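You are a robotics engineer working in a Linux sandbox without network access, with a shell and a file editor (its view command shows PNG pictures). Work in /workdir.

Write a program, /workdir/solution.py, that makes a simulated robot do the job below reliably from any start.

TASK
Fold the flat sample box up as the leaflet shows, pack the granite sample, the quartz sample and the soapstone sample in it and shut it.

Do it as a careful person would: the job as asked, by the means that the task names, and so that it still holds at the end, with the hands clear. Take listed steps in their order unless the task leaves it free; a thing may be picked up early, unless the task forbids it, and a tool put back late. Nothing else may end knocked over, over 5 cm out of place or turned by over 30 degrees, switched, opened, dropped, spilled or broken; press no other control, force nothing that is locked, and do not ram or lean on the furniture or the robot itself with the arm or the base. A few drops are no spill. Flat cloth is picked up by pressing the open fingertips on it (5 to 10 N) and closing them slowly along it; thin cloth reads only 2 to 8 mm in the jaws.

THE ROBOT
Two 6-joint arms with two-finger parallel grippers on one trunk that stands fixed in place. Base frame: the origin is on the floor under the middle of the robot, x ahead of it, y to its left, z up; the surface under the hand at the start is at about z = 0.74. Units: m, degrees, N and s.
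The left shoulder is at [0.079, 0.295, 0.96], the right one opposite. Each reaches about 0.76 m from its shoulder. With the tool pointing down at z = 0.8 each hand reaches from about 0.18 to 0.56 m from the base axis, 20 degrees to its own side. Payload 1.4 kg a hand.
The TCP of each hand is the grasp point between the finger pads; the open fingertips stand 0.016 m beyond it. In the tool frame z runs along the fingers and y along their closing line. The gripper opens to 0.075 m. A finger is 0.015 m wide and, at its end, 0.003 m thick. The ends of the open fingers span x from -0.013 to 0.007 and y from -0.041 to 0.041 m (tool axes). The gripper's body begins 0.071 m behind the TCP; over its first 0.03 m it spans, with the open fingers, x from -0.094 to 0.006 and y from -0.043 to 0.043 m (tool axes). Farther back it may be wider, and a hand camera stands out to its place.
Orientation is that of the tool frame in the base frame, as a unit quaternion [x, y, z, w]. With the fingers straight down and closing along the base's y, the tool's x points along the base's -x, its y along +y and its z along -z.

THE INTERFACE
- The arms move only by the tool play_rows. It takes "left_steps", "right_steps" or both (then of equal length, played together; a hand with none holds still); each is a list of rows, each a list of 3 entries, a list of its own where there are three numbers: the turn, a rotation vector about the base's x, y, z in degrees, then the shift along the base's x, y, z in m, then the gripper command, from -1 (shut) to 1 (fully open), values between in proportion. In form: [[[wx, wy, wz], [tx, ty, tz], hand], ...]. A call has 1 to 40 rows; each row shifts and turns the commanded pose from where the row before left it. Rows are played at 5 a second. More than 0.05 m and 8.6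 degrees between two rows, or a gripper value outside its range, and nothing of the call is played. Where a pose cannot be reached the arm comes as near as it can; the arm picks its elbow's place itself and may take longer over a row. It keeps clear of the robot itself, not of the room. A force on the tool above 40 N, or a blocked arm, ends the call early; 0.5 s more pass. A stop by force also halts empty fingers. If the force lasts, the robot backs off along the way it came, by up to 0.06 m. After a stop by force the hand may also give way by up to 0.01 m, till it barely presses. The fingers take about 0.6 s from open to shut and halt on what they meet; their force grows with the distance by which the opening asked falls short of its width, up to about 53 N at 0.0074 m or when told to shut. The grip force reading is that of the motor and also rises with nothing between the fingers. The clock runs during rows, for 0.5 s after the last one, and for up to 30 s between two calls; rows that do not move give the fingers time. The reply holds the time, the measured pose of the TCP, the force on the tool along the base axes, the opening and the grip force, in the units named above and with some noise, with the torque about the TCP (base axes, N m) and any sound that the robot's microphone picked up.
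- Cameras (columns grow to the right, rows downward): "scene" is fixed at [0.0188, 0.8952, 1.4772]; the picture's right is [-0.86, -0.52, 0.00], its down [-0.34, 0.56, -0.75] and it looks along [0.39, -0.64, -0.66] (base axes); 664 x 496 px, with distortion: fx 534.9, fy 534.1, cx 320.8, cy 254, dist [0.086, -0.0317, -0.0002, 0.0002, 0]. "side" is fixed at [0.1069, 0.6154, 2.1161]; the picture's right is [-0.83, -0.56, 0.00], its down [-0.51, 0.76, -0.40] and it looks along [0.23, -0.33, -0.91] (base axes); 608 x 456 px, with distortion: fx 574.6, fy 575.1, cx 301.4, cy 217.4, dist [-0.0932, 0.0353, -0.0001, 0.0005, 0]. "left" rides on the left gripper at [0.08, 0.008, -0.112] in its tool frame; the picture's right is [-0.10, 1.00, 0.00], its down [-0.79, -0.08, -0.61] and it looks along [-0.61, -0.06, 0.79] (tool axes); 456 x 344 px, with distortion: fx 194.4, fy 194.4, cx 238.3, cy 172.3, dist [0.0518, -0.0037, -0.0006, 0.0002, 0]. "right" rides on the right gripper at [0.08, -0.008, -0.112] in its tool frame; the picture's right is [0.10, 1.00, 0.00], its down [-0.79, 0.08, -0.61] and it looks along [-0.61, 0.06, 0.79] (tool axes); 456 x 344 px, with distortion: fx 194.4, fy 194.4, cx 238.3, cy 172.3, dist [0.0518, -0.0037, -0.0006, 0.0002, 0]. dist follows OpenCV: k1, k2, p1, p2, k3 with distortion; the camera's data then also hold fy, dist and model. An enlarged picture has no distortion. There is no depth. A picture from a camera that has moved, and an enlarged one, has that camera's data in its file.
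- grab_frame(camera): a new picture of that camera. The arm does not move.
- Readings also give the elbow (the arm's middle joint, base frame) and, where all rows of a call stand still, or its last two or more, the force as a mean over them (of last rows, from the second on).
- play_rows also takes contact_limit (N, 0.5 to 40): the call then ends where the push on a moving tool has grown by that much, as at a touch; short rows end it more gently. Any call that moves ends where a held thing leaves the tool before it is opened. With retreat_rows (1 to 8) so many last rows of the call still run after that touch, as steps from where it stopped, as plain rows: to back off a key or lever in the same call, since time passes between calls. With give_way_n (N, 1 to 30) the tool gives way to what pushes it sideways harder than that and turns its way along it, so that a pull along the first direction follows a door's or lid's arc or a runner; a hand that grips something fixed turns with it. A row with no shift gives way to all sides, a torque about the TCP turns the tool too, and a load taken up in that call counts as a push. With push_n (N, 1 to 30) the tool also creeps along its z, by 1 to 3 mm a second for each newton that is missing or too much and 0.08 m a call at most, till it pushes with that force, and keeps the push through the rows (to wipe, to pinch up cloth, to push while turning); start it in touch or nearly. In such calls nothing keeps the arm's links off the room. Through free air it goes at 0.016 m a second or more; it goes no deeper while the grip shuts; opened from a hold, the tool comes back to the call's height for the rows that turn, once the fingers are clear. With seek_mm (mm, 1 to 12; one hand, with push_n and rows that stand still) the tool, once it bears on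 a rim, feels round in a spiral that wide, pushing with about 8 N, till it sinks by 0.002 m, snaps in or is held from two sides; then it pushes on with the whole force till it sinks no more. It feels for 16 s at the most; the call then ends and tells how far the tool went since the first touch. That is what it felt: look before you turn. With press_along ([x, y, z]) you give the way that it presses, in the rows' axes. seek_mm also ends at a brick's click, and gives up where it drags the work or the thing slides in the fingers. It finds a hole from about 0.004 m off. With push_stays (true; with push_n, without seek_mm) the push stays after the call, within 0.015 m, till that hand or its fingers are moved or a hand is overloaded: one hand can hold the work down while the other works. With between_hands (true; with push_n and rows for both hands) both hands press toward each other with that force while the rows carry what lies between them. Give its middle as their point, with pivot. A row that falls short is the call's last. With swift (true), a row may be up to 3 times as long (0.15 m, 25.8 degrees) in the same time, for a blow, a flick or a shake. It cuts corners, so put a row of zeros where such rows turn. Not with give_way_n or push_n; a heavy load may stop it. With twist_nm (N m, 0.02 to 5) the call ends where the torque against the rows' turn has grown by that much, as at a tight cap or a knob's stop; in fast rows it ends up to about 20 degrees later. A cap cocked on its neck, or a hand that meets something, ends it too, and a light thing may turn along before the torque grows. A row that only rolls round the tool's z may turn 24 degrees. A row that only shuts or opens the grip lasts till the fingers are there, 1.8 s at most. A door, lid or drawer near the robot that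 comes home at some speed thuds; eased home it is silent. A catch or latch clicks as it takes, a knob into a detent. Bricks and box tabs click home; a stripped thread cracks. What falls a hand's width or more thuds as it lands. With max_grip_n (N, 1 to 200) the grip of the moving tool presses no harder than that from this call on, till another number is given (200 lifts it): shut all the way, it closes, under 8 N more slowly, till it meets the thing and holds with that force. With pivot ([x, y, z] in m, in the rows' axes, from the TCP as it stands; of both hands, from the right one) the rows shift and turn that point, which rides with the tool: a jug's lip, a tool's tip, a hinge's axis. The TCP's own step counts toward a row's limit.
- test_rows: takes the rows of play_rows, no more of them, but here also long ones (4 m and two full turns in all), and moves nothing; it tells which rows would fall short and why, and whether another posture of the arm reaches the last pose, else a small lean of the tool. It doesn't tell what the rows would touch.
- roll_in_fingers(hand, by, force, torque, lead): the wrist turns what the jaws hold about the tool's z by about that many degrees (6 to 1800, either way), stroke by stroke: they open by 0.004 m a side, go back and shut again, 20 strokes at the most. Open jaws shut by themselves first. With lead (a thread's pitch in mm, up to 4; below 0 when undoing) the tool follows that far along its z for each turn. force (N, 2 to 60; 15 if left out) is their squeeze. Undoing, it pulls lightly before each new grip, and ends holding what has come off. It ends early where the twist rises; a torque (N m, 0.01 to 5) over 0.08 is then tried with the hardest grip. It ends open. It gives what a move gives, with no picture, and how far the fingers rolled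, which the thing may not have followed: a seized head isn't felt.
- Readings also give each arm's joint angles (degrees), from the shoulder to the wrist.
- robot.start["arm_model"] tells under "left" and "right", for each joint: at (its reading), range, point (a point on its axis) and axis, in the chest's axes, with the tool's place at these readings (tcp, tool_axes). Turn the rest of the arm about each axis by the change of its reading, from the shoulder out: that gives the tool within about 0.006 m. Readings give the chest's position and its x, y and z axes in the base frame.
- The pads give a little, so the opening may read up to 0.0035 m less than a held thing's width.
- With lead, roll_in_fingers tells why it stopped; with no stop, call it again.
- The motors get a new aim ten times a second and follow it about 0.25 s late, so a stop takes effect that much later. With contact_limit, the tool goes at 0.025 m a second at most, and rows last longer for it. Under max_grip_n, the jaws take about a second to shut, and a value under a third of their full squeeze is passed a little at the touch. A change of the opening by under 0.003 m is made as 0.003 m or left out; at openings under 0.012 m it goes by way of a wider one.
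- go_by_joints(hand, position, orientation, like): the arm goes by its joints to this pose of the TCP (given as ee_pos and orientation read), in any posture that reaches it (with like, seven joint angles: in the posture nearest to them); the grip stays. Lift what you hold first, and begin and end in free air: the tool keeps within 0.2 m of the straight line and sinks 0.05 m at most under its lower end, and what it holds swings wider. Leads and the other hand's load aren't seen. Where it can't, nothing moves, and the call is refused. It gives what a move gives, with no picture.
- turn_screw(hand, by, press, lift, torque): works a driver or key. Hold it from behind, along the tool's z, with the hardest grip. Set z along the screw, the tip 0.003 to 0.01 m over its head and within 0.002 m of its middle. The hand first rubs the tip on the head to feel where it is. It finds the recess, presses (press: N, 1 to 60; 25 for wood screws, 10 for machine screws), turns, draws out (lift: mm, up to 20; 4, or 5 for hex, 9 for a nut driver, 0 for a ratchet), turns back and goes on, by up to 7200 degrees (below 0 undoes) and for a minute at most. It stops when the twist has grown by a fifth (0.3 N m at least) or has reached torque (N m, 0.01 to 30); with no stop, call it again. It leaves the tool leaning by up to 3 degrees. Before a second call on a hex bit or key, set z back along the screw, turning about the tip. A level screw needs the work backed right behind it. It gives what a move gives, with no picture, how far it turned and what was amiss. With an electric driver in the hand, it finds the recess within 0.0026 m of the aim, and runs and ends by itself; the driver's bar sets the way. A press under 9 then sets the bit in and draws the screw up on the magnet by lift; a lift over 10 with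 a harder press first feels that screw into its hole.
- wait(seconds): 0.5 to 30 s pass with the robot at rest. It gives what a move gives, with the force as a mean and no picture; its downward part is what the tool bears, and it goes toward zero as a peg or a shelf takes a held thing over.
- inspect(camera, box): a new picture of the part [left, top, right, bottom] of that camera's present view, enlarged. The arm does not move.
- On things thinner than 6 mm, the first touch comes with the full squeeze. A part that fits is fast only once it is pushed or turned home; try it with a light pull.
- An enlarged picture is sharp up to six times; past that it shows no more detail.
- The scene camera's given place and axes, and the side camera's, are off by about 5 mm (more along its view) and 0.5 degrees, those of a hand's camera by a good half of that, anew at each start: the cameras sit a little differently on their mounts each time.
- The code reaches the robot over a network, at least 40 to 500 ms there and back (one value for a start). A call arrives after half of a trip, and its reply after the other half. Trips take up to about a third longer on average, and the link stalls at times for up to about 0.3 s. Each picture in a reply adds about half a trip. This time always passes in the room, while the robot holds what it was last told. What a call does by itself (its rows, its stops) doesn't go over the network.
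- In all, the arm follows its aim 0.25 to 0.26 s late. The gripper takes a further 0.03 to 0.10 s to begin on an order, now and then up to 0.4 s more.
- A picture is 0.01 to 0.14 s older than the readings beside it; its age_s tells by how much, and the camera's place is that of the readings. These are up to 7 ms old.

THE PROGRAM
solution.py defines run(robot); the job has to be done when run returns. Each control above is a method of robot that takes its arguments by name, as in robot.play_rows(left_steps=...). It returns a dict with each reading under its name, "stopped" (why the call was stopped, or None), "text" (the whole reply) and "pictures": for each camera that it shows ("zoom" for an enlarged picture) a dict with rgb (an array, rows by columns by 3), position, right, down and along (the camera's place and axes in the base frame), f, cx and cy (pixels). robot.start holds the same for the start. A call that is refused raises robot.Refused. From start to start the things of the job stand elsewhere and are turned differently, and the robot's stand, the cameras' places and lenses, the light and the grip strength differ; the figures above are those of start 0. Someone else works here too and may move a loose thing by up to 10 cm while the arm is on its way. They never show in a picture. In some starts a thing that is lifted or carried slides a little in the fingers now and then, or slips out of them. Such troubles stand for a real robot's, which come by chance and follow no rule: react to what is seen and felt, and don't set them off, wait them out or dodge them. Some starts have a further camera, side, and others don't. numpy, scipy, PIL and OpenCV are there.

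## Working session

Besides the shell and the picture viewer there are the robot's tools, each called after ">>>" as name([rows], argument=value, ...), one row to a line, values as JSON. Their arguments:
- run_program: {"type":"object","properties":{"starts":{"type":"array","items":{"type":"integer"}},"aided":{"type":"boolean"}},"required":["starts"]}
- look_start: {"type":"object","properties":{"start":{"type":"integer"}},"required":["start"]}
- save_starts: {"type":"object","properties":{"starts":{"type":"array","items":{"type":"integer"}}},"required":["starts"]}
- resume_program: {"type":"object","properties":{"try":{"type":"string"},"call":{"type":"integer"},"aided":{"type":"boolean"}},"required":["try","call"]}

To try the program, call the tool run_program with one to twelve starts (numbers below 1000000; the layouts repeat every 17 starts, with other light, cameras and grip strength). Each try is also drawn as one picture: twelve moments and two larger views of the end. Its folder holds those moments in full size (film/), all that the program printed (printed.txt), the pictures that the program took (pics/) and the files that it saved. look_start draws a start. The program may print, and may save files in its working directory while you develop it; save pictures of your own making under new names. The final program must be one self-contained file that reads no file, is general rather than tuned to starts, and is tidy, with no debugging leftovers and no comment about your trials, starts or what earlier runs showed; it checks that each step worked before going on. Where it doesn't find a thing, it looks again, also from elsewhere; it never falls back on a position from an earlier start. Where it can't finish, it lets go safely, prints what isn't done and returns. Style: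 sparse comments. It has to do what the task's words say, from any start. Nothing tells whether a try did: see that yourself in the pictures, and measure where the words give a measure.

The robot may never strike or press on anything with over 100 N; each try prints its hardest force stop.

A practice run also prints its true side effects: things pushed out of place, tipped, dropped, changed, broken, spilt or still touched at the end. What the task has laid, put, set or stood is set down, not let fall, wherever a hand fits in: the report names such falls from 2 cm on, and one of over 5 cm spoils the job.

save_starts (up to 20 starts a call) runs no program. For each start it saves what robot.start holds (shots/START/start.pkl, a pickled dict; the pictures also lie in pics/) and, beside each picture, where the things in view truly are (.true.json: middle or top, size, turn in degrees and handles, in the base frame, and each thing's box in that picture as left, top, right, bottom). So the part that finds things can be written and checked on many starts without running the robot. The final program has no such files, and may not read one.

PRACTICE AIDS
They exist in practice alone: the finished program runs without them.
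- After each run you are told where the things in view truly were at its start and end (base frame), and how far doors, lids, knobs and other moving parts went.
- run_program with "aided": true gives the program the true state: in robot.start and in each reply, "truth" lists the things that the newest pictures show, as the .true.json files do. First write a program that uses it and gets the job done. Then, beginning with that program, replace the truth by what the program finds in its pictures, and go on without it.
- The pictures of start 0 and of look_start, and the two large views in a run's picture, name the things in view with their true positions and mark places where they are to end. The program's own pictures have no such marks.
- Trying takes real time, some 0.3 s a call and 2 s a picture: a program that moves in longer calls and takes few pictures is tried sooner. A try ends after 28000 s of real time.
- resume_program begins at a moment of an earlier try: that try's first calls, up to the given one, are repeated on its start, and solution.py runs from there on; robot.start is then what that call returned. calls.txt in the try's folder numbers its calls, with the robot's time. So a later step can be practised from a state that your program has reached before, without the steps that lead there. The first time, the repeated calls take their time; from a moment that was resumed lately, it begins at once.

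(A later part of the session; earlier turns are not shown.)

```bash
cd /workdir; ./lg 200 | tail -48
```

```text
best 1.00 left ('left', 0, -1)
look  ['left', 'scene'] 0.56 box err [-0.8 0.8] yaw 0.3 front=88 top=92 inner=87 left=93 lfe=90 lbe=88 right=89 rfe=90 rbe=87
best 1.00 left ('left', 0, -1)
look  ['left', 'scene'] 0.49 box err [-1.5 -0.1] yaw -0.4 front=88 top=91 inner=85 left=93 lfe=89 lbe=88 right=88 rfe=90 rbe=87
best 1.00 left ('left', 0, -1)
look  ['left', 'scene'] 0.51 box err [0.3 0.1] yaw -0.8 front=88 top=91 inner=85 back=-1 lid=1 left=93 lfe=89 lbe=87 right=88 rfe=90 rbe=88
== checkpoint Q call 382 t 592.8 | front=89 top=92 inner=87 left=92 lfe=90 lbe=88 right=90 rfe=90 rbe=86 rw=2
best 0.83 left (-0.03, 90, 2, 0)
brace right 0.96 ('[0.365 0.113 0.742]', 12, 0, -90) 199 0.0s
best -4.56 right (0.03, -90, 2, 24)
fold plan left wing (0.8300000000000001, 'left', (-0.03, 90, 2, 0))
look  ['left'] 0.67 box err [1.4 0.3] yaw -0.5 front=88 top=91 inner=85 back=-1 lid=1 left=93 lfe=89 lbe=87 right=88 rfe=89 rbe=88
down 0 miss [2.8 0.1 -1.8] gap 0.0 sq 38 extra [0.0 0.0 0.0]  [397 368 742]
lift 0 miss [1.2 0.8 -0.9] gap 0.0 sq 38 extra [0.0 0.0 0.0] lw=6 [397 368 742]
lift 2 miss [-70.2 -0.3 -2.8] gap 0.0 sq 39 extra [0.0 0.0 0.0]  [395 368 742]
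lift 4 miss [-69.4 -1.3 0.4] gap 0.0 sq 39 extra [0.0 0.0 0.0]  [395 368 742]
lift 6 miss [-59.6 -1.9 3.4] gap 0.0 sq 38 extra [0.0 0.0 0.0]  [395 368 742]
lift 8 miss [-48.7 -1.7 4.6] gap 0.0 sq 38 extra [0.0 0.0 0.0]  [395 368 742]
lift 10 miss [-41.6 -1.4 3.5] gap 0.0 sq 38 extra [0.0 0.0 0.0]  [395 368 742]
lift 12 miss [-39.2 -0.6 3.0] gap 0.0 sq 38 extra [0.0 0.0 0.0]  [395 369 742]
lifted #400 tips [-67.1 175.5 29.9] [-67.1 175.5 29.9] gap 0.0 sq 38 F [-5 1 -1] | front=89 top=92 inner=87 left=92 lfe=90 lbe=88 right=90 rfe=90 rbe=86 rw=2 [395 369 742] -174.0 0
back 0 miss [-0.4 0.7 -0.8] gap 0.0 sq 38 extra [0.0 0.0 0.0]  [395 369 742]
== checkpoint lifted call 402 t 631.5 | front=89 top=92 inner=87 left=92 lfe=90 lbe=88 right=90 rfe=90 rbe=86 rw=2
over 0 miss [1.3 -0.1 -2.3] gap 0.0 sq 38 extra [0.0 0.0 0.0] lw=4 [395 369 742]
over 2 miss [-24.3 -0.3 2.3] gap 0.0 sq 38 extra [0.0 0.1 -0.3]  [395 369 742]
over 4 miss [-31.6 -0.8 6.5] gap 0.0 sq 38 extra [-1.4 -0.1 -0.5]  [395 369 742]
over 6 miss [-13.0 -1.2 0.2] gap 0.0 sq 38 extra [-3.0 -0.4 0.2]  [395 369 742]
over 8 miss [-31.0 3.2 8.7] gap 0.0 sq 39 extra [-3.0 -0.4 -0.1]  [395 369 742]
over 10 miss [-41.5 5.7 12.8] gap 0.0 sq 38 extra [-2.9 -0.3 0.6]  [395 369 742]
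over 12 miss [-38.0 5.9 16.3] gap 0.0 sq 38 extra [-2.7 -0.2 1.3]  [395 369 742]
over 14 miss [-31.5 5.5 12.0] gap 0.0 sq 38 extra [-2.3 -0.2 2.0]  [395 369 742]
over 16 miss [-28.5 5.8 5.9] gap 0.0 sq 38 extra [-2.1 -0.1 2.1]  [395 369 742]
over #416 tips [-46.8 169.0 3.8] [-46.8 169.0 3.8] gap 0.0 sq 38 F [-2 0 4] | front=89 top=92 inner=87 left=92 lfe=90 lbe=88 right=90 rfe=90 rbe=86 rw=1 [395 369 742] -174.0 0
back 0 miss [-1.5 0.1 0.8] gap 0.0 sq 39 extra [0.0 0.0 0.0]  [395 369 742]
look  ['scene', 'side'] 0.50 box err [0.0 -0.7] yaw -0.2 front=88 top=92 inner=85 back=-1 lid=1 left=93 lfe=89 lbe=87 lw=90 right=88 rfe=89 rbe=88
== checkpoint left wing call 425 t 671.9 | front=89 top=92 inner=87 left=92 lfe=90 lbe=88 right=90 rfe=90 rbe=86 rw=1
```

```bash
cd /workdir; ls; wc -l src/*.py dev/*.py; cat mk.sh; cat lg
```

```text
__pycache__
dev
lg
mk.sh
pics
runs
shots
solution.py
src
start0
   74 src/a_geom.py
  133 src/b_arm.py
  120 src/c_card.py
   83 src/d_vision.py
  180 src/e_world.py
  158 src/f_motion.py
   72 src/g_plan.py
   50 dev/curl.py
   10 dev/env.py
   21 dev/env2.py
   62 dev/fold.py
   16 dev/front.py
    8 dev/front2.py
   16 dev/lib0.py
   80 dev/lib1.py
   31 dev/lib2.py
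   97 dev/lib3.py
   28 dev/lib4.py
   12 dev/sheet.py
   68 dev/study.py
   23 dev/study2.py
  161 dev/tools.py
   45 dev/wrap.py
 1548 total
#!/bin/bash
cd /workdir; (for f in src/*.py; do cat $f; echo; echo; done; cat dev/wrap.py dev/tools.py -) > solution.py; python3 -m py_compile solution.py
#!/bin/bash
sed 's/np.float64//g' $(ls -d /workdir/runs/* | tail -1)/log.txt | cut -c1-${1:-230}
```

```bash
cd /workdir; cat src/a_geom.py src/b_arm.py src/c_card.py
```

```text
"""Fold the flat sample box, pack the three stone samples and shut it."""
import itertools

import cv2
import numpy as np
from scipy.spatial.distance import cdist
from scipy.spatial.transform import Rotation

X, Y, Z = np.eye(3)
TABLE = 0.74
SIDE = {'left': -1, 'right': 1}
OTHER = {'left': 'right', 'right': 'left'}


class Trouble(Exception):
    pass


def unit(v):
    v = np.asarray(v, float)
    return v / np.linalg.norm(v, axis=-1, keepdims=True)


def norm(v):
    return np.linalg.norm(v, axis=-1)


def sin(deg):
    return np.sin(np.radians(deg))


def cos(deg):
    return np.cos(np.radians(deg))


def wrap(deg, period=360):
    return (deg + period / 2) % period - period / 2


def rexp(v):
    x, y, z = v
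    a = max(np.sqrt(x * x + y * y + z * z), 1e-9)
    K = np.array([[0, -z, y], [z, 0, -x], [-y, x, 0]]) / a
    return np.eye(3) + np.sin(a) * K + (1 - np.cos(a)) * K @ K


def rlog(R):
    return Rotation.from_matrix(R).as_rotvec()


def rot(axis, deg):
    return rexp(unit(axis) * np.radians(deg))


def frame(z, y):
    z = unit(z)
    y = unit(y - z * (y @ z))
    return np.c_[np.cross(y, z), y, z]


def grid(*axes):
    return np.array(list(itertools.product(*axes)), float)


def inside(poly, P):
    a, b = poly, np.roll(poly, -1, 0)
    x, y = P[:, :1], P[:, 1:2]
    cut = a[:, 0] + (b[:, 0] - a[:, 0]) * (y - a[:, 1]) / (b[:, 1] - a[:, 1] + 1e-12)
    return (((a[:, 1] > y) != (b[:, 1] > y)) & (x < cut)).sum(1) % 2 == 1


DOWN = frame(-Z, Y)


# ---------------------------------------------------------------- arm model

SERVO = np.array([80., 80., 80., 10., 10., 10.])                # N m / rad
GEAR = np.radians([.12, .12, .12, .5, .5, .5])                  # rad / N m, unseen by the motors
PLAY = np.radians([.2, .04, .02, .05, .1, .05])
FRICTION = np.radians([.25, .78, .55, .43, .42, .41])
TIP = 0.016


def hand_blocks(opening):
    """Convex blocks of the gripper in the tool frame, eight corners each."""
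    def block(*levels):
        return np.vstack([grid(xs, ys, [z]) for z, xs, ys in levels]) / 1000
    g = opening * 500
    blocks = []
    for s in (1, -1):
        end = (16, (-7, 7), (s * g, s * (g + 3)))
        waist = (-12, (-30, 7), (s * g, s * (g + 7)))
        root = (-58, (-80, 7), (s * g, s * (g + 23)))
        rack = [(z, (-95, 7), (s * (g - 42), s * (g + 24))) for z in (-58, -72)]
        blocks += [block(end, waist), block(waist, root), block(*rack)]
    blocks.append(block(*[(z, (-94, 7), (-48, 48)) for z in (-71, -90)]))
    blocks.append(block(*[(z, (-74, -14), (-30, 30)) for z in (-90, -195)]))
    blocks.append(block((-92, (-14, 102), (-26, 26)), (-140, (-14, 102), (-26, 26))))
    return blocks


def finger_distance(Q, opening):
    """Rough distance of points in the tool frame from the fingers."""
    x, y, z = Q.T
    width, thickness = (np.interp(z, (-.058, -.012, TIP), size) for size in ((.08, .03, .007), (.023, .007, .003)))
    y = abs(y) - opening / 2
    return np.max([z - TIP, -.06 - z, x - .007, .7 * (-x - width), y - thickness, -y], 0)


def cloud(blocks, spacing=.03):
    points = []
    for b in blocks:
        sizes = [norm(b[4] - b[0]), norm(b[6] - b[4]), norm(b[5] - b[4])]
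        w = grid(*[np.linspace(0, 1, int(s / spacing) + 2) for s in sizes])
        w = w[((w == 0) | (w == 1)).any(1)]
        points.append(np.where(grid(*[(0, 1)] * 3)[None], w[:, None], 1 - w[:, None]).prod(2) @ b)
    return np.vstack(points)


SHUT_CLOUD = cloud(hand_blocks(0))
CLOUD_SPREAD = (cloud(hand_blocks(.05)) - SHUT_CLOUD) / .05


class Arm:
    """Base turn, three pitch joints, wrist yaw and roll."""
    HOME = np.radians([0, 0, 90, 0, 90, 0])

    def __init__(self, start, hand):
        model = start['arm_model'][hand]
        self.joints = [i for i, a in enumerate(model['axis']) if norm(a) > .5]
        chest, origin = np.array(start['chest axes']).T, np.array(start['chest position'])
        self.limits = np.radians(model['range'])[self.joints]
        self.zero = np.radians(model['at'])[self.joints]
        self.points = np.array(model['point'])[self.joints] @ chest.T + origin
        self.axes = unit(np.array(model['axis'])[self.joints]) @ chest.T
        self.p0, self.R0 = chest @ model['tcp'] + origin, chest @ np.array(model['tool_axes']).T
        p, R, P, A = self.chain(self.HOME)
        p[1] = P[:, 1] = P[0, 1]
        self.zero, self.p0, self.R0, self.points, self.axes = self.HOME, p, np.round(R), P, np.round(A)
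        self.wrist = self.R0.T @ (np.array([P[4, 0], P[0, 1], P[3, 2]]) - p)
        fore = P[3] - P[2]
        self.lengths = P[2, 2] - P[1, 2], norm(fore), P[4, 0] - P[3, 0]
        self.kink = np.arctan2(fore[2], fore[0])

    def chain(self, q):
        R, t, P, A = np.eye(3), np.zeros(3), [], []
        for p, a, d in zip(self.points, self.axes, q - self.zero):
            P.append(R @ p + t)
            A.append(R @ a)
            Q = rexp(a * d)
            t, R = R @ (p - Q @ p) + t, R @ Q
        return R @ self.p0 + t, R @ self.R0, np.array(P), np.array(A)

    def fk(self, q):
        return self.chain(q)[:2]

    def ik(self, p, R):
        """Joint angles and the margin (degrees) to the nearest limit, negative when out of reach."""
        l1, l2, l3 = self.lengths
        W, z = p + R @ self.wrist, R[:, 2]
        d = W - self.points[0]
        r = unit([d[0], d[1], 0])
        yaw = np.arcsin(np.clip(z[1] * r[0] - z[0] * r[1], -1, 1))
        pitch = (np.arctan2(-z[2], z @ r) + np.pi / 2) % (2 * np.pi) - np.pi / 2
        a = d @ r - (self.points[1, 0] - self.points[0, 0]) - l3 * np.cos(pitch)
        b = W[2] - self.points[1, 2] + l3 * np.sin(pitch)
        c = (a * a + b * b - l1 * l1 - l2 * l2) / (2 * l1 * l2)
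        elbow = np.arccos(np.clip(c, -1, 1))
        q2 = np.arctan2(a, b) - np.arctan2(l2 * np.sin(elbow), l1 + l2 * np.cos(elbow))
        q3 = elbow + self.kink
        n = r * np.sin(pitch) + Z * np.cos(pitch)
        roll = np.arctan2(n @ R[:, 1], -n @ R[:, 0])
        q = np.array([np.arctan2(r[1], r[0]) * self.axes[0, 2], q2, q3, pitch - q2 - q3 + np.pi / 2,
                      np.pi / 2 + yaw * self.axes[4, 2], roll * self.axes[5, 0]])
        margin = np.degrees(min((q - self.limits[:, 0]).min(), (self.limits[:, 1] - q).min(), (elbow - .25) / 2))
        return q, margin if c < 1 else min(margin, 100 * (.92 - c))

    def torque(self, q, pushes):
        """Joint torques for forces that the tool puts on the world, each at a point of the tool."""
        p, R, P, A = self.chain(q)
        return sum(((np.cross(p + R @ at - P, force) * A).sum(1) for at, force in pushes), np.zeros(6))

    def sag(self, q):
        p, R, P, A = self.chain(q)
        W = p + R @ self.wrist
        centres = np.array([P[0], (P[1] + P[2]) / 2, (P[2] + P[3]) / 2, (P[3] + P[4]) / 2, W, W + R @ [.01, 0, .07]])
        weights = np.array([0, 6, 10, 4.5, 4, 7.5])
        moments = np.cumsum((centres * weights[:, None])[::-1], 0)[::-1] - P * np.cumsum(weights[::-1])[::-1, None]
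        return GEAR * (moments[:, 0] * A[:, 1] - moments[:, 1] * A[:, 0])

    def link_blocks(self, q):
        p, R, P, A = self.chain(q)
        W = p + R @ self.wrist
        blocks = []
        for a, b, across, r in ((P[1], P[2], A[1], .045), (P[2], P[3], A[1], .042), (P[3], P[4], A[1], .036),
                                (W, W + A[4] * .09, A[1], .034)):
            e = frame(b - a, across)
            blocks.append(np.vstack([c + grid((-r, r), (-r, r), [0]) @ e.T for c in (a, b)]))
        return blocks

    def link_balls(self, q):
        p, R, P, A = self.chain(q)
        W, base = p + R @ self.wrist, np.r_[P[0, :2], .9]
        links = ((base, P[1], .06, 2), (P[1], P[2], .05, 6), (P[2], P[3], .045, 6), (P[3], P[4], .04, 3),
                 (W, W + A[4] * .07, .038, 3))
        return (np.vstack([np.linspace(a, b, n) for a, b, _, n in links]),
                np.concatenate([np.full(n, r) for _, _, r, n in links]))
# ---------------------------------------------------------------- the blank
# Box frame: u to the right, v toward the lid, origin under the middle of the floor panel.

THICK = 0.003


def cut_pattern():
    def both(half):
        return half + [(-u, v) for u, v in half[::-1]]
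    panels = {
        'floor': ('', (0, 0), (1, 0), both([(96.2, -81.5), (96.2, 81.5)])),
        'front': ('floor', (0, -81.5), (-1, 0), both([(97.7, -125.3), (97.7, -87), (96.2, -81.5)])),
        'top': ('front', (0, -125.3), (-1, 0), both([(93.5, -131.3), (93.5, -125.3)])),
        'inner': ('top', (0, -131.3), (-1, 0),
                  both([(35.5, -173), (38.6, -176), (68.2, -176), (71.3, -173), (90.3, -173), (93.5, -131.3)])),
        'back': ('floor', (0, 81.5), (1, 0), both([(96.2, 81.5), (96.2, 125)])),
        'lid': ('back', (0, 125), (1, 0), both([(92.4, 125), (92.4, 277)])),
        'flap': ('lid', (0, 277), (1, 0), both([(87.3, 277), (75, 311)]))}
    for name, s in SIDE.items():
        for part, parent, pivot, axis, outline in (
                ('', 'floor', (96.2, 0), (0, -s), [(96.2, -78.6), (139, -78.6), (139, 78.6), (96.2, 78.6)]),
                (' front ear', name, (118.5, -78.6), (-1, 0),
                 [(100, -134.3), (127, -134.3), (137, -115), (137, -78.6), (100, -78.6)]),
                (' back ear', name, (118.5, 78.6), (1, 0),
                 [(99.8, 78.6), (137, 78.6), (137, 108), (127, 127.7), (99.8, 127.7)]),
                (' wing', 'lid', (92.4, 205), (0, -s),
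                 [(92.4, 130.8), (99.5, 132.3), (105, 135.9), (112, 143.3), (119.4, 154.5), (126.4, 168),
                  (126.4, 256), (92.4, 270)])):
            panels[name + part] = parent, (s * pivot[0], pivot[1]), axis, [(s * u, v) for u, v in outline][::s]
    names = list(panels)
    parent, pivot, axis, outline = zip(*panels.values())
    return (names, [names.index(p) if p else -1 for p in parent], np.c_[np.array(pivot) / 1000, np.zeros(len(names))],
            np.c_[np.array(axis), np.zeros(len(names))], [np.array(o) / 1000 for o in outline])


NAMES, PARENT, PIVOT, AXIS, OUTLINE = cut_pattern()
PANEL = {name: i for i, name in enumerate(NAMES)}
SLOTS = [np.array([(s * 34.5, -78), (s * 34.5, -73), (s * 71.7, -73), (s * 71.7, -78)][::s]) / 1000 for s in (1, -1)]
LOW, HIGH = (np.array([np.r_[end(o, 0), 0] for o in OUTLINE]) for end in (np.min, np.max))
CARRIED_BY = np.eye(len(NAMES))
for _i in range(1, len(NAMES)):
    CARRIED_BY[_i] += CARRIED_BY[PARENT[_i]]


def rim_pieces(length=.011):
    """Short pieces of all panel borders: panel, middle, outward normal, half length, hinge (0 for a cut edge)."""
    pieces = []
    for i, outline in enumerate(OUTLINE):
        for poly in [outline] + (SLOTS if i == 0 else []):
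            for a, b in zip(poly, np.roll(poly, -1, 0)):
                span = norm(b - a)
                n, t = round(span / length), (b - a) / span
                for k in range(n):
                    p, out = a + (b - a) * (k + .5) / n, np.array([t[1], -t[0]])
                    mates = [max(i, j) for j in range(len(NAMES)) if (PARENT[j] == i or PARENT[i] == j)
                             and inside(OUTLINE[j], (p + out * .0005)[None])[0]]
                    pieces.append((i, np.r_[p, 0], np.r_[out, 0], .4 * span / n, max(mates, default=0)))
    return [np.array(column) for column in zip(*pieces)]


RIM_PANEL, RIM_POINT, RIM_NORMAL, RIM_HALF, RIM_HINGE = rim_pieces()


class Box:
    """The card in one state: position (3), tilt (2), yaw and the fold angles, in radians."""

    def __init__(self, state):
        self.state = np.array(state)
        self.p, self.yaw = self.state[:3], np.degrees(state[5])
        self.R = rexp([state[3], state[4], 0]) @ rexp(Z * state[5])
        self.u, self.v, self.up = self.R.T
        self.angle = dict(zip(NAMES[1:], np.degrees(state[6:])))
        Rs, ts = [self.R], [self.p + self.up * THICK / 2]
        for i in range(1, len(NAMES)):
            R, Q = Rs[PARENT[i]], rexp(AXIS[i] * state[5 + i])
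            Rs.append(R @ Q)
            ts.append(ts[PARENT[i]] + R @ (PIVOT[i] - Q @ PIVOT[i]))
        self.Rs, self.ts = np.array(Rs), np.array(ts)
        self.pivots = np.einsum('nij,nj->ni', self.Rs, PIVOT) + self.ts
        self.axes = np.einsum('nij,nj->ni', self.Rs, AXIS)

    def at(self, u, v, z=0.):
        return self.p + self.R @ [u, v, z]

    def on(self, name, u, v, z=0.):
        """A point of the flat pattern as its panel now stands."""
        return self.Rs[PANEL[name]] @ [u, v, z] + self.ts[PANEL[name]]

    def hinge(self, name):
        """Middle and axis of a crease, and the way its panel points when flat."""
        i = PANEL[name]
        return self.pivots[i], self.axes[i], np.cross(self.Rs[PARENT[i]][:, 2], self.axes[i])

    def folded(self, angles):
        state = self.state.copy()
        for name, deg in angles.items():
            state[5 + PANEL[name]] = np.radians(deg)
        return Box(state)

    def rim(self):
        return np.einsum('nij,nj->ni', self.Rs[RIM_PANEL], RIM_POINT) + self.ts[RIM_PANEL]

    def depth(self, eye, rays):
        """Distance along unit rays to the first panel that they meet."""
        nearest = np.full(len(rays), np.inf)
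        for R, t, outline in zip(self.Rs, self.ts, OUTLINE):
            e, d = (eye - t) @ R, rays @ R
            s = (np.sign(e[2]) * THICK / 2 - e[2]) / (d[:, 2] + 1e-12)
            flat = e[:2] + d[:, :2] * s[:, None]
            k = np.flatnonzero((s > 0) & (s < nearest) & (flat > outline.min(0)).all(1) & (flat < outline.max(0)).all(1))
            k = k[inside(outline, flat[k])]
            nearest[k] = s[k]
        return nearest

    def distance(self, P, skip=()):
        """Distances from the points to the card."""
        keep = [i for i, name in enumerate(NAMES) if name not in skip]
        Q = (P - self.ts[keep, None]) @ self.Rs[keep]
        beside = np.maximum(np.maximum(LOW[keep, None] - Q, Q - HIGH[keep, None]), 0)
        return np.sqrt((beside ** 2).sum(2).min(0)) - THICK / 2
```

```bash
cd /workdir; cat src/d_vision.py src/e_world.py
```

```text
# ---------------------------------------------------------------- pictures

class View:
    """An undistorted picture with its pinhole camera."""

    def __init__(self, picture):
        self.f, self.centre = picture['f'], np.array([picture['cx'], picture['cy']])
        self.p = np.array(picture['position'], float)
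        self.R = Rotation.from_matrix(np.c_[picture['right'], picture['down'], picture['along']]).as_matrix()
        rgb = np.ascontiguousarray(picture['rgb'][..., :3])
        self.size = np.array(rgb.shape[1::-1])
        self.blind = np.zeros(rgb.shape[:2], np.uint8)
        if picture.get('dist') is not None:
            K = np.array([[self.f, 0, self.centre[0]], [0, self.f, self.centre[1]], [0, 0, 1]])
            lens = K.copy()
            lens[1, 1] = picture.get('fy', self.f)
            maps = cv2.initUndistortRectifyMap(lens, np.array(picture['dist']), None, K, tuple(self.size), cv2.CV_32FC1)
            rgb = cv2.remap(rgb, *maps, cv2.INTER_CUBIC, borderMode=cv2.BORDER_REPLICATE)
            self.blind = cv2.remap(self.blind, *maps, cv2.INTER_NEAREST, borderValue=1)
        self.rgb = rgb
        soft = cv2.GaussianBlur(rgb.astype(np.float32), (0, 0), .6)
        self.light = np.log(soft.mean(2) + 25)
        self.warmth = (soft[..., 0] - soft[..., 2]) / (soft.sum(2) + 120)

    def project(self, P):
        Q = (P - self.p) @ self.R
        return Q[..., :2] / np.maximum(Q[..., 2:], .01) * self.f + self.centre

    def rays(self, uv):
        return unit(np.c_[(uv - self.centre) / self.f, np.ones(len(uv))]) @ self.R.T

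    def sample(self, image, uv):
        flat = uv.reshape(len(uv), -1, 2).astype(np.float32)
        values = cv2.remap(image, flat, None, cv2.INTER_LINEAR, borderMode=cv2.BORDER_REPLICATE)
        return values.reshape(uv.shape[:-1] + image.shape[2:])

    def sees(self, P):
        uv = self.project(P)
        ok = ((P - self.p) @ self.R[:, 2] > .03) & (uv > 3).all(-1) & (uv < self.size - 4).all(-1)
        i = np.clip(uv, 0, self.size - 1).astype(int)
        return ok & (self.blind[i[..., 1], i[..., 0]] == 0)

    def cover(self, blocks, pad):
        for block in blocks:
            depth = (block - self.p) @ self.R[:, 2]
            if depth.max() > .02:
                hull = cv2.convexHull(np.clip(self.project(block), -9000, 9000).astype(np.int32))
                cv2.fillConvexPoly(self.blind, hull, 1)
                cv2.polylines(self.blind, [hull], True, 1, int(2 * pad * self.f / max(depth.mean(), .1)) + 1)

    def across(self, P, along, outward):
        """Picture normals of edges, and how a shift of their points shows along those."""
        uv = self.project(P)
        t = unit(self.project(P + along * 1e-4) - uv + 1e-9)
        n = np.c_[t[:, 1], -t[:, 0]]
        Q = (P - self.p) @ self.R
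        gain = np.c_[n, -(n * Q[:, :2]).sum(1) / Q[:, 2]] @ self.R.T * (self.f / Q[:, 2:])
        flip = np.where((gain * outward).sum(1) < 0, -1, 1)[:, None]
        return uv, n * flip, gain * flip


def peaks(response, offsets, reach):
    """Best peak of each row near offset zero: its place and strength."""
    j = (response[:, 1:-1] * np.exp(-.5 * (offsets[1:-1] / reach[:, None]) ** 2)).argmax(1) + 1
    i = np.arange(len(j))
    a, b, c = response[i, j - 1], response[i, j], response[i, j + 1]
    fine = np.clip((a - c) / np.minimum(a - 2 * b + c, -1e-6), -1, 1) / 2
    return offsets[j] + fine * (offsets[1] - offsets[0]), b


def finger_outline(hand, opening):
    """Silhouette of the gripper as its own camera sees it: points, directions, outward normals."""
    g, k = opening * 500, -SIDE[hand]
    lines = [((-.45, -k * 22, -71.5), (-.45, -k * 6, -71.5), (0, 0, 1))]
    for s in (1, -1):
        lines += [((-14.75, s * g, 4), (-37.1, s * g, -30), (-1, 0, 1)),
                  ((7, s * (g + 1.44), 12), (7, s * (g + 4.86), -6), (0, s, 0)),
                  ((7, s * (g + 7.77), -18), (7, s * (g + 17.84), -42), (0, s, 0)),
                  ((4.25, s * (g + 1.2), 16), (4.25, s * (g + 1.8), 16), (0, 0, 1))]
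    a, b, n = np.repeat(np.array(lines), 5, 0).transpose(1, 0, 2)
    return (a + (b - a) * np.tile(np.linspace(0, 1, 5), len(lines))[:, None]) / 1000, unit(b - a), n


# ---------------------------------------------------------------- estimation

class World:
    """Kalman estimate of the arms' and cameras' errors together with the state of the box."""
    SLOT = {'left': 0, 'right': 15, 'scene': 30, 'side': 36}
    BOX = 42
    JITTER = np.r_[[.0008] * 3, np.radians([.2] * 3)]

    def __init__(self, arms, postures):
        self.arms = arms
        self.x = np.zeros(self.BOX + 5 + len(NAMES))
        arm = np.r_[np.radians([.7, 1, 1.3, 3, 1.8, 1.8]), [.006] * 3, [.0035] * 3, np.radians([.3] * 3)]
        fixed = np.r_[[.007] * 3, np.radians([.5] * 3)]
        root = np.diag(np.r_[arm, arm, fixed, fixed, np.full(5 + len(NAMES), 1e-4)])
        for hand, q in postures.items():
            k = self.SLOT[hand]
            p, _, P, A = arms[hand].chain(q)
            root[k + 6:k + 9, k:k + 6] = -np.cross(A, p - P).T * arm[:6]
        self.cov = root @ root.T
        self.x[self.BOX + 2] = TABLE

    @property
    def box(self):
        return Box(self.x[self.BOX:])

    def loosen(self, index, sigma, value=None):
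        i = self.BOX + index
        if value is not None:
            self.x[i] = value
            self.cov[i, :] = self.cov[:, i] = 0
        self.cov[i, i] += sigma ** 2

    def disturb(self, shift=.006, yaw=3.):
        for i, sigma in ((0, shift), (1, shift), (5, np.radians(yaw))):
            self.loosen(i, sigma)

    def expect(self, name, deg, sigma):
        self.loosen(5 + PANEL[name], np.radians(sigma), np.radians(deg))

    def put(self, p, yaw, shift=.01, turn=3.):
        for i, (value, sigma) in enumerate(zip([p[0], p[1], TABLE, 0, 0, np.radians(yaw)],
                                               [shift, shift, 1e-4, 1e-4, 1e-4, np.radians(turn)])):
            self.loosen(i, sigma, value)

    def tool(self, hand, q, x=None):
        """True pose of the tool, from joint angles that already allow for sag and play."""
        e = (self.x if x is None else x)[self.SLOT[hand]:]
        p, R = self.arms[hand].fk(q + e[:6])
        return p + e[6:9], R

    def joints(self, hand, p, R):
        e = self.x[self.SLOT[hand]:]
        q, margin = self.arms[hand].ik(p - e[6:9], R)
        return q - e[:6], margin - np.degrees(abs(e[3]))

    def camera(self, view, x):
        e = x[self.SLOT[view.name]:]
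        p, R = view.mount
        if view.name not in SIDE:
            return p + e[:3], rexp(e[3:6]) @ R
        tp, tR = self.tool(view.name, view.postures[view.name][0], x)
        return tp + tR @ (p + e[9:12]), tR @ rexp(e[12:15]) @ R

    def aim(self, view):
        """Give the view its estimated camera pose and mask the arms out."""
        view.p, view.R = self.camera(view, self.x)
        for hand, (q, opening) in view.postures.items():
            p, R = self.tool(hand, q)
            own = hand == view.name
            view.cover([b @ R.T + p for b in hand_blocks(opening)[:7 if own else 9]], .003 if own else .008)
            if not own:
                view.cover(self.arms[hand].link_blocks(q), .012)
        return view

    def sensitivity(self, view):
        G = np.zeros((6, len(self.x)))
        p, R = self.camera(view, self.x)
        k = self.SLOT[view.name]
        for i in range(k, k + (15 if view.name in SIDE else 6)):
            x = self.x.copy()
            x[i] += 1e-5
            p1, R1 = self.camera(view, x)
            G[:, i] = np.r_[p1 - p, rlog(R1 @ R.T)] / 1e-5
        return G

    def fit_mount(self, view, opening):
        """Find the hand camera on its mount from the outline of the fingers in a mean picture."""
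        P, along, out = finger_outline(view.name, opening)
        k = slice(self.SLOT[view.name] + 9, self.SLOT[view.name] + 15)
        prior, e = np.linalg.inv(self.cov[k, k]), self.x[k].copy()
        for reach in (14, 10, 6, 3, 2):
            view.p, view.R = view.mount[0] + e[:3], rexp(e[3:]) @ view.mount[1]
            uv, n, gain = view.across(P, along, out)
            s = np.arange(-reach - 1, reach + 1.1, .5)
            f = np.exp(view.sample(view.light, uv[:, None] + s[:, None] * n[:, None]))
            off, strength = peaks(f[:, 4:] - f[:, :-4], s[2:-2], np.full(len(P), 2. * reach))
            J, d = -np.c_[gain, np.cross(P - view.p, gain)], np.zeros(6)
            for scale in (reach, reach / 2, reach / 3, reach / 3):
                w = (strength > 12) / (1 + ((off - J @ d) / scale) ** 2) ** 2 / 4
                info = J.T @ (J * w[:, None])
                d = np.linalg.solve(info + prior, J.T @ (w * off) - prior @ (e - self.x[k]))
            e += d
        if w.mean() > .1:
            self.x[k], self.cov[k, k] = e, np.linalg.inv(info + prior)

    def fit(self, views, stages=(2.5, 1.6, .9, .45, .2, .05)):
        """Pull the estimate onto the card's edges in the views; tells the share of edges found."""
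        n = len(self.x)
        cov = np.zeros((n + 6 * len(views),) * 2)
        cov[:n, :n] = self.cov
        cov[n:, n:] = np.diag(np.concatenate([self.JITTER ** 2 * (1 if v.name in SIDE else .01) for v in views]))
        start = np.r_[self.x, np.zeros(6 * len(views))]
        prior, y = np.linalg.inv(cov), start.copy()
        gains = [self.sensitivity(v) for v in views]
        for stage in stages:
            box, rows = Box(y[self.BOX:n]), []
            for k, (view, G) in enumerate(zip(views, gains)):
                jitter = slice(n + 6 * k, n + 6 * k + 6)
                p, R = self.camera(view, y)
                view.p, view.R = p + y[jitter][:3], rexp(y[jitter][3:]) @ R
                edges = Edges(view, box)
                J = np.zeros((len(edges.P), len(y)))
                J[:, :n], J[:, jitter] = edges.by_camera @ G, edges.by_camera
                J[:, self.BOX:n] = edges.by_box
                reach = stage * np.sqrt(((J @ cov) * J).sum(1)) + 2.5 * edges.sigma
                rows.append((J, reach, edges.sigma, *edges.search(reach)))
            J, reach, sigma, off, found = (np.concatenate(c) for c in zip(*rows))
            d = np.zeros(len(y))
            for share in (.8, .5, .3, .2, .2):
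                w = found / (1 + ((off - J @ d) / np.maximum(share * reach, 1.5 * sigma)) ** 2) ** 2
                info = J.T @ (J * (w / (4 * sigma ** 2))[:, None])
                d = np.linalg.solve(info + prior, J.T @ (w * off / (4 * sigma ** 2)) - prior @ (y - start))
            y += d
        self.x, self.cov = y[:n], np.linalg.inv(info + prior)[:n, :n]
        self.cov = (self.cov + self.cov.T) / 2
        return (w > .4).sum() / max(len(w), 1)


class Edges:
    """The pieces of the card's rim that a view should show."""

    def __init__(self, view, box):
        R = box.Rs[RIM_PANEL]
        P, out = box.rim(), np.einsum('nij,nj->ni', R, RIM_NORMAL)
        ray = unit(P - view.p)
        face = R[:, :, 2] * -np.sign((R[:, :, 2] * ray).sum(1))[:, None]
        P = P + face * THICK / 2
        along = np.cross(out, face)
        ok = view.sees(P) & ((RIM_HINGE == 0) | (abs(box.state[5 + RIM_HINGE]) > .5)) & (abs((along * ray).sum(1)) < .95)
        ok[ok] = box.depth(view.p, unit(P[ok] - view.p)) > norm(P[ok] - view.p) - .004
        self.view, self.index = view, np.flatnonzero(ok)
        self.P, out, face, along = P[ok], out[ok], face[ok], along[ok]
        self.uv, self.n, gain = view.across(self.P, along, out)
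        self.half = view.project(self.P + along * RIM_HALF[ok, None]) - self.uv
        self.cut = np.maximum(-(gain * face).sum(1) * THICK, 0) * (RIM_HINGE[ok] == 0)
        scale = norm(gain)
        self.free = np.isinf(box.depth(view.p, view.rays(self.uv + self.n * (self.cut + .0035 * scale)[:, None])))
        self.sigma = np.hypot(.35, scale * np.where(RIM_HINGE[ok] == 0, .0005, .001))
        self.by_camera = -np.c_[gain, np.cross(self.P - view.p, gain)]
        turns = (np.cross(self.P[:, None] - box.pivots, gain[:, None]) * box.axes).sum(2) * CARRIED_BY[RIM_PANEL[ok]]
        self.by_box = np.c_[gain, np.cross(self.P - box.p, gain), turns[:, 1:]]

    def response(self, span):
        s = np.arange(-span - 1.5, span + 1.6, .5)
        uv = (self.uv[:, None, None] + s[:, None, None] * self.n[:, None, None]
              + np.linspace(-1, 1, 4)[:, None] * self.half[:, None, None])
        warmth, light = (self.view.sample(image, uv).mean(2) for image in (self.view.warmth, self.view.light))
        clear = self.view.sample(self.view.blind, uv[:, 3:-3, 0]) == 0
        dw, dl = warmth[:, :-6] - warmth[:, 6:], light[:, :-6] - light[:, 6:]
        inner = np.where(self.cut[:, None] > 1, dl, abs(dl)) / .12
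        return s[3:-3], np.where(self.free[:, None], dw / .04, inner) * clear

    def search(self, reach):
        if not len(reach):
            return reach, reach
        offsets, response = self.response(np.ceil(min(reach.max(), 80)))
        off, strength = peaks(response * (abs(offsets) < reach[:, None] + 1), offsets, reach)
        return off, (strength > 1) * 1.
```

```bash
cd /workdir; cat src/f_motion.py src/g_plan.py
```

```text
# ---------------------------------------------------------------- motion

OPEN = 0.075


def fingertip(side, gap, x=0.):
    """Inner corner of a fingertip in the tool frame."""
    return np.array([x, side * gap / 2, TIP])


class Way:
    """A true pose of the tool, with its opening and the pushes that it is to give."""

    def __init__(self, R, point, at=(0, 0, 0), gap=None, pushes=()):
        self.R, self.p, self.gap, self.pushes = R, point - R @ at, gap, pushes

    def moved(self, shift, gap=None):
        return Way(self.R, self.p + shift, gap=self.gap if gap is None else gap)


class Hand:
    """Turns true poses into commands for a soft arm, and its readings into joint angles."""

    def __init__(self, start, name):
        self.name, self.arm = name, Arm(start, name)
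        self.lead, self.load, self.asked = np.zeros(6), np.zeros(6), OPEN
        self.read(start)
        self.halt()
        camera = View(start['pictures'][name])
        p, R = self.pose
        self.mount = R.T @ (camera.p - p), R.T @ camera.R

    def read(self, reply):
        if self.name + '_ee_pos' in reply:
            R = Rotation.from_quat(reply[self.name + '_orientation']).as_matrix()
            self.pose = np.array(reply[self.name + '_ee_pos']), R
            self.q = (self.arm.ik(*self.pose)[0] + np.radians(reply[self.name + '_joint angles'])[self.arm.joints]) / 2
            self.gap, self.squeeze = reply[self.name + '_opening'], reply[self.name + '_gripper_force']
            self.force = np.array(reply[self.name + '_contact_force'])

    def halt(self):
        self.aim, self.goal, self.load = self.q.copy(), self.q.copy(), np.zeros(6)
        self.trim = np.zeros(6)

    @property
    def posture(self):
        lag = self.goal - self.q
        load = self.load + SERVO * (lag - np.clip(lag, -FRICTION / 2, FRICTION / 2))
        return self.q + self.arm.sag(self.q) - PLAY * self.lead - GEAR * load

    def command(self, q, pushes=()):
        self.load = self.arm.torque(q, pushes)
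        goal = q - self.arm.sag(q) + GEAR * self.load
        self.lead = np.clip(self.lead + (goal - self.goal) / np.radians(.15), -1, 1)
        self.goal = goal
        return goal + self.load / SERVO + (.9 * FRICTION + PLAY) * self.lead + self.trim

    def step(self, q):
        (p0, R0), (p1, R1) = self.arm.fk(self.aim), self.arm.fk(q)
        self.aim = q
        return np.degrees(rlog(R1 @ R0.T)), p1 - p0


class Body:
    """The robot's two hands and its cameras."""

    def __init__(self, robot):
        self.robot = robot
        self.hands = {name: Hand(robot.start, name) for name in SIDE}
        self.fixed = {name: View(picture) for name, picture in robot.start['pictures'].items() if name not in SIDE}
        self.world = World({n: h.arm for n, h in self.hands.items()}, {n: h.posture for n, h in self.hands.items()})

    def call(self, control, **arguments):
        reply = getattr(self.robot, control)(**arguments)
        for hand in self.hands.values():
            hand.read(reply)
        return reply

    def here(self, name):
        hand = self.hands[name]
        p, R = self.world.tool(name, hand.posture)
        return Way(R, p, gap=hand.asked)

    def play(self, aims, pace=.02, turn=6., **options):
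        """Play joint aims and openings, as many for each hand; tells whether all were played."""
        rows = {name: [] for name in aims}
        for row in zip(*aims.values()):
            moves = [self.hands[name].step(q) for name, (q, _) in zip(aims, row)]
            n = int(max(max(norm(w) / turn, norm(d) / pace) for w, d in moves)) + 1
            for name, (_, gap), (w, d) in zip(aims, row, moves):
                hand = self.hands[name]
                gaps = np.linspace(hand.asked, hand.asked if gap is None else np.clip(gap, 0, OPEN), n + 1)[1:]
                rows[name] += [[(w / n).tolist(), (d / n).tolist(), float(2 * g / OPEN - 1)] for g in gaps]
                hand.asked = gaps[-1]
        total = len(next(iter(rows.values())))
        for part in np.array_split(np.arange(total), (total + 39) // 40):
            reply = self.call('play_rows', **{name + '_steps': rows[name][part[0]:part[-1] + 1] for name in rows}, **options)
            if reply['stopped'] or any('out of reach' in key for key in reply):
                for name in SIDE if reply['stopped'] else rows:
                    self.hands[name].halt()
                return False
        return True

    def follow(self, paths, **options):
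        aims = {}
        for name, ways in paths.items():
            aims[name] = []
            for way in ways:
                q, margin = self.world.joints(name, way.p, way.R)
                if margin < -3:
                    raise Trouble('the %s hand cannot reach its work' % name)
                aims[name].append((q, way))
        return self.play({name: [(self.hands[name].command(q, way.pushes), way.gap) for q, way in aims[name]]
                          for name in aims}, **options)

    def glide(self, name, way, step=.012, **options):
        """Move on a straight line, easing the pushes in."""
        here = self.here(name)
        w = rlog(way.R @ here.R.T)
        n = int(max(norm(way.p - here.p) / step, norm(w) / .1)) + 1
        ways = [Way(rexp(w * t) @ here.R, here.p + (way.p - here.p) * t, gap=way.gap, pushes=way.pushes)
                for t in np.linspace(0, 1, n + 1)[1:]]
        return self.follow({name: ways}, **options)

    def settle(self, name, way, tolerance=.0008):
        """Work the friction's lag out of a pose in free air."""
        hand = self.hands[name]
        self.glide(name, way)
        for _ in range(3):
            here = self.here(name)
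            if norm(here.p - way.p) + .05 * norm(rlog(here.R @ way.R.T)) < tolerance:
                break
            miss = self.world.joints(name, way.p, way.R)[0] - hand.posture
            off = abs(miss) > np.radians(.07)
            stuck = off & (miss * hand.lead > 0)
            hand.trim += np.clip(miss, -.02, .02) * np.where(stuck, 1, .5 * off)
            hand.lead = np.where(off, np.sign(miss), hand.lead)
            self.follow({name: [way]})

    def jaws(self, name, gap, rows=1, **options):
        return self.play({name: [(self.hands[name].aim, gap)] * rows}, **options)

    def view(self, name, picture):
        view = View(picture)
        view.name = name
        view.mount = self.hands[name].mount if name in SIDE else (self.fixed[name].p, self.fixed[name].R)
        view.postures = {n: (h.posture, h.gap) for n, h in self.hands.items()}
        return self.world.aim(view)

    def picture(self, name, around=None):
        """A picture of a camera, enlarged to the given points if there are any."""
        if around is None:
            return self.view(name, self.call('grab_frame', camera=name)['pictures'][name])
        camera = self.fixed[name]
        uv = camera.project(around)
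        low, high = np.clip(uv.min(0) - 12, 0, camera.size - 60), np.clip(uv.max(0) + 12, 60, camera.size)
        reply = self.call('inspect', camera=name, box=[int(v) for v in np.r_[low, np.maximum(high, low + 60)]])
        return self.view(name, reply['pictures']['zoom'])
# ---------------------------------------------------------------- clearance and travel

class Planner(Body):
    """Keeps the arms off the table, the card, the other things and each other."""

    def solid(self, name, q, gap):
        p, R = self.world.tool(name, q)
        centres, radii = self.hands[name].arm.link_balls(q)
        points = (SHUT_CLOUD + CLOUD_SPREAD * gap) @ R.T + p
        return np.vstack([points, centres]), np.r_[np.zeros(len(points)), radii]

    def standing(self, name):
        return self.solid(name, self.hands[name].posture, self.hands[name].gap)

    def clearance(self, solid, box, other=None, working=False, skip=()):
        """Least distance to anything; the fingers of a working hand may touch the card and the table."""
        P, r = solid
        n = len(SHUT_CLOUD)
        body = np.r_[SHUT_CLOUD[:, 2] < -.05 if working else np.ones(n, bool), np.ones(len(P) - n, bool)]
        card = box.distance(P[body], skip) - r[body]
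        moving = np.r_[:n, n + 8:len(P)]
        mount = norm(np.maximum(P[moving][:, ::2] - [.14, .93], 0)) - r[moving]
        least = min(card.min(), (P[body, 2] - r[body]).min() - TABLE, mount.min(), (self.room.distance(P) - r).min(),
                    (cdist(P[:n], P[n:n + 6]) - r[n:n + 6]).min())
        if other is not None:
            least = min(least, (cdist(P, other[0]) - r[:, None] - other[1]).min() - .025)
        return least

    def rate(self, name, ways, boxes, other=None, skip=(), enough=-9.):
        """How comfortably a hand can take these poses: 1 is ample, below 0 it cannot."""
        joints = [self.world.joints(name, way.p, way.R) for way in ways]
        worth = min(1., min(margin for _, margin in joints) / 12)
        for (q, _), way, box in zip(joints, ways, itertools.cycle(boxes)):
            if worth > enough:
                worth = min(worth, self.clearance(self.solid(name, q, way.gap), box, other, True, skip) / .015)
        return worth

    def travel(self, name, way):
        """Go through free air, by way of higher poses where the direct way is not clear."""
        hand, box, other = self.hands[name], self.world.box, self.standing(OTHER[name])
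        gap = max(hand.gap, hand.asked if way.gap is None else way.gap)
        ends = [hand.posture, self.world.joints(name, way.p, way.R)[0]]

        def free(q):
            return self.clearance(self.solid(name, q, gap), box, other)

        def between(stops):
            return [a + (b - a) * t for a, b in zip(stops, stops[1:])
                    for t in np.linspace(0, 1, int(abs(b - a).max() / .08) + 2)[1:]]

        def raised(q, by):
            return q - np.radians(by) * np.array([0, 1, .3, -1.3 if q[3] + np.radians(by) < 1.2 else 0, 0, 0])

        routes = [ends] + [[ends[0], raised(ends[0], a), raised(ends[1], b), ends[1]]
                           for a, b in ((6, 6), (12, 12), (4, 20), (20, 4), (20, 20), (30, 30), (42, 42))]
        for base in (ends[0][0], ends[1][0], (ends[0][0] + ends[1][0]) / 2):
            for roll in (ends[0][5], ends[1][5]):
                high = np.r_[base, np.radians([-10, 85, 55, 90]), roll]
                routes.append([ends[0], raised(ends[0], 15), high, raised(ends[1], 15), ends[1]])
        floor = [free(q) - .003 for q in ends]
        best = None
        for route in routes:
            qs = between(route)
            spare = min(free(q) - min(.025, *[f + .04 * abs(q - e).max() for f, e in zip(floor, ends)]) for q in qs)
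            if best is None or spare > best[0]:
                best = spare, qs
            if spare > 0:
                break
        if best[0] < -.02:
            raise Trouble('the %s hand finds no free way' % name)
        if not self.play({name: [(hand.command(q), way.gap) for q in best[1]]}, pace=.04, turn=8):
            raise Trouble('the %s hand was stopped on its way' % name)
```

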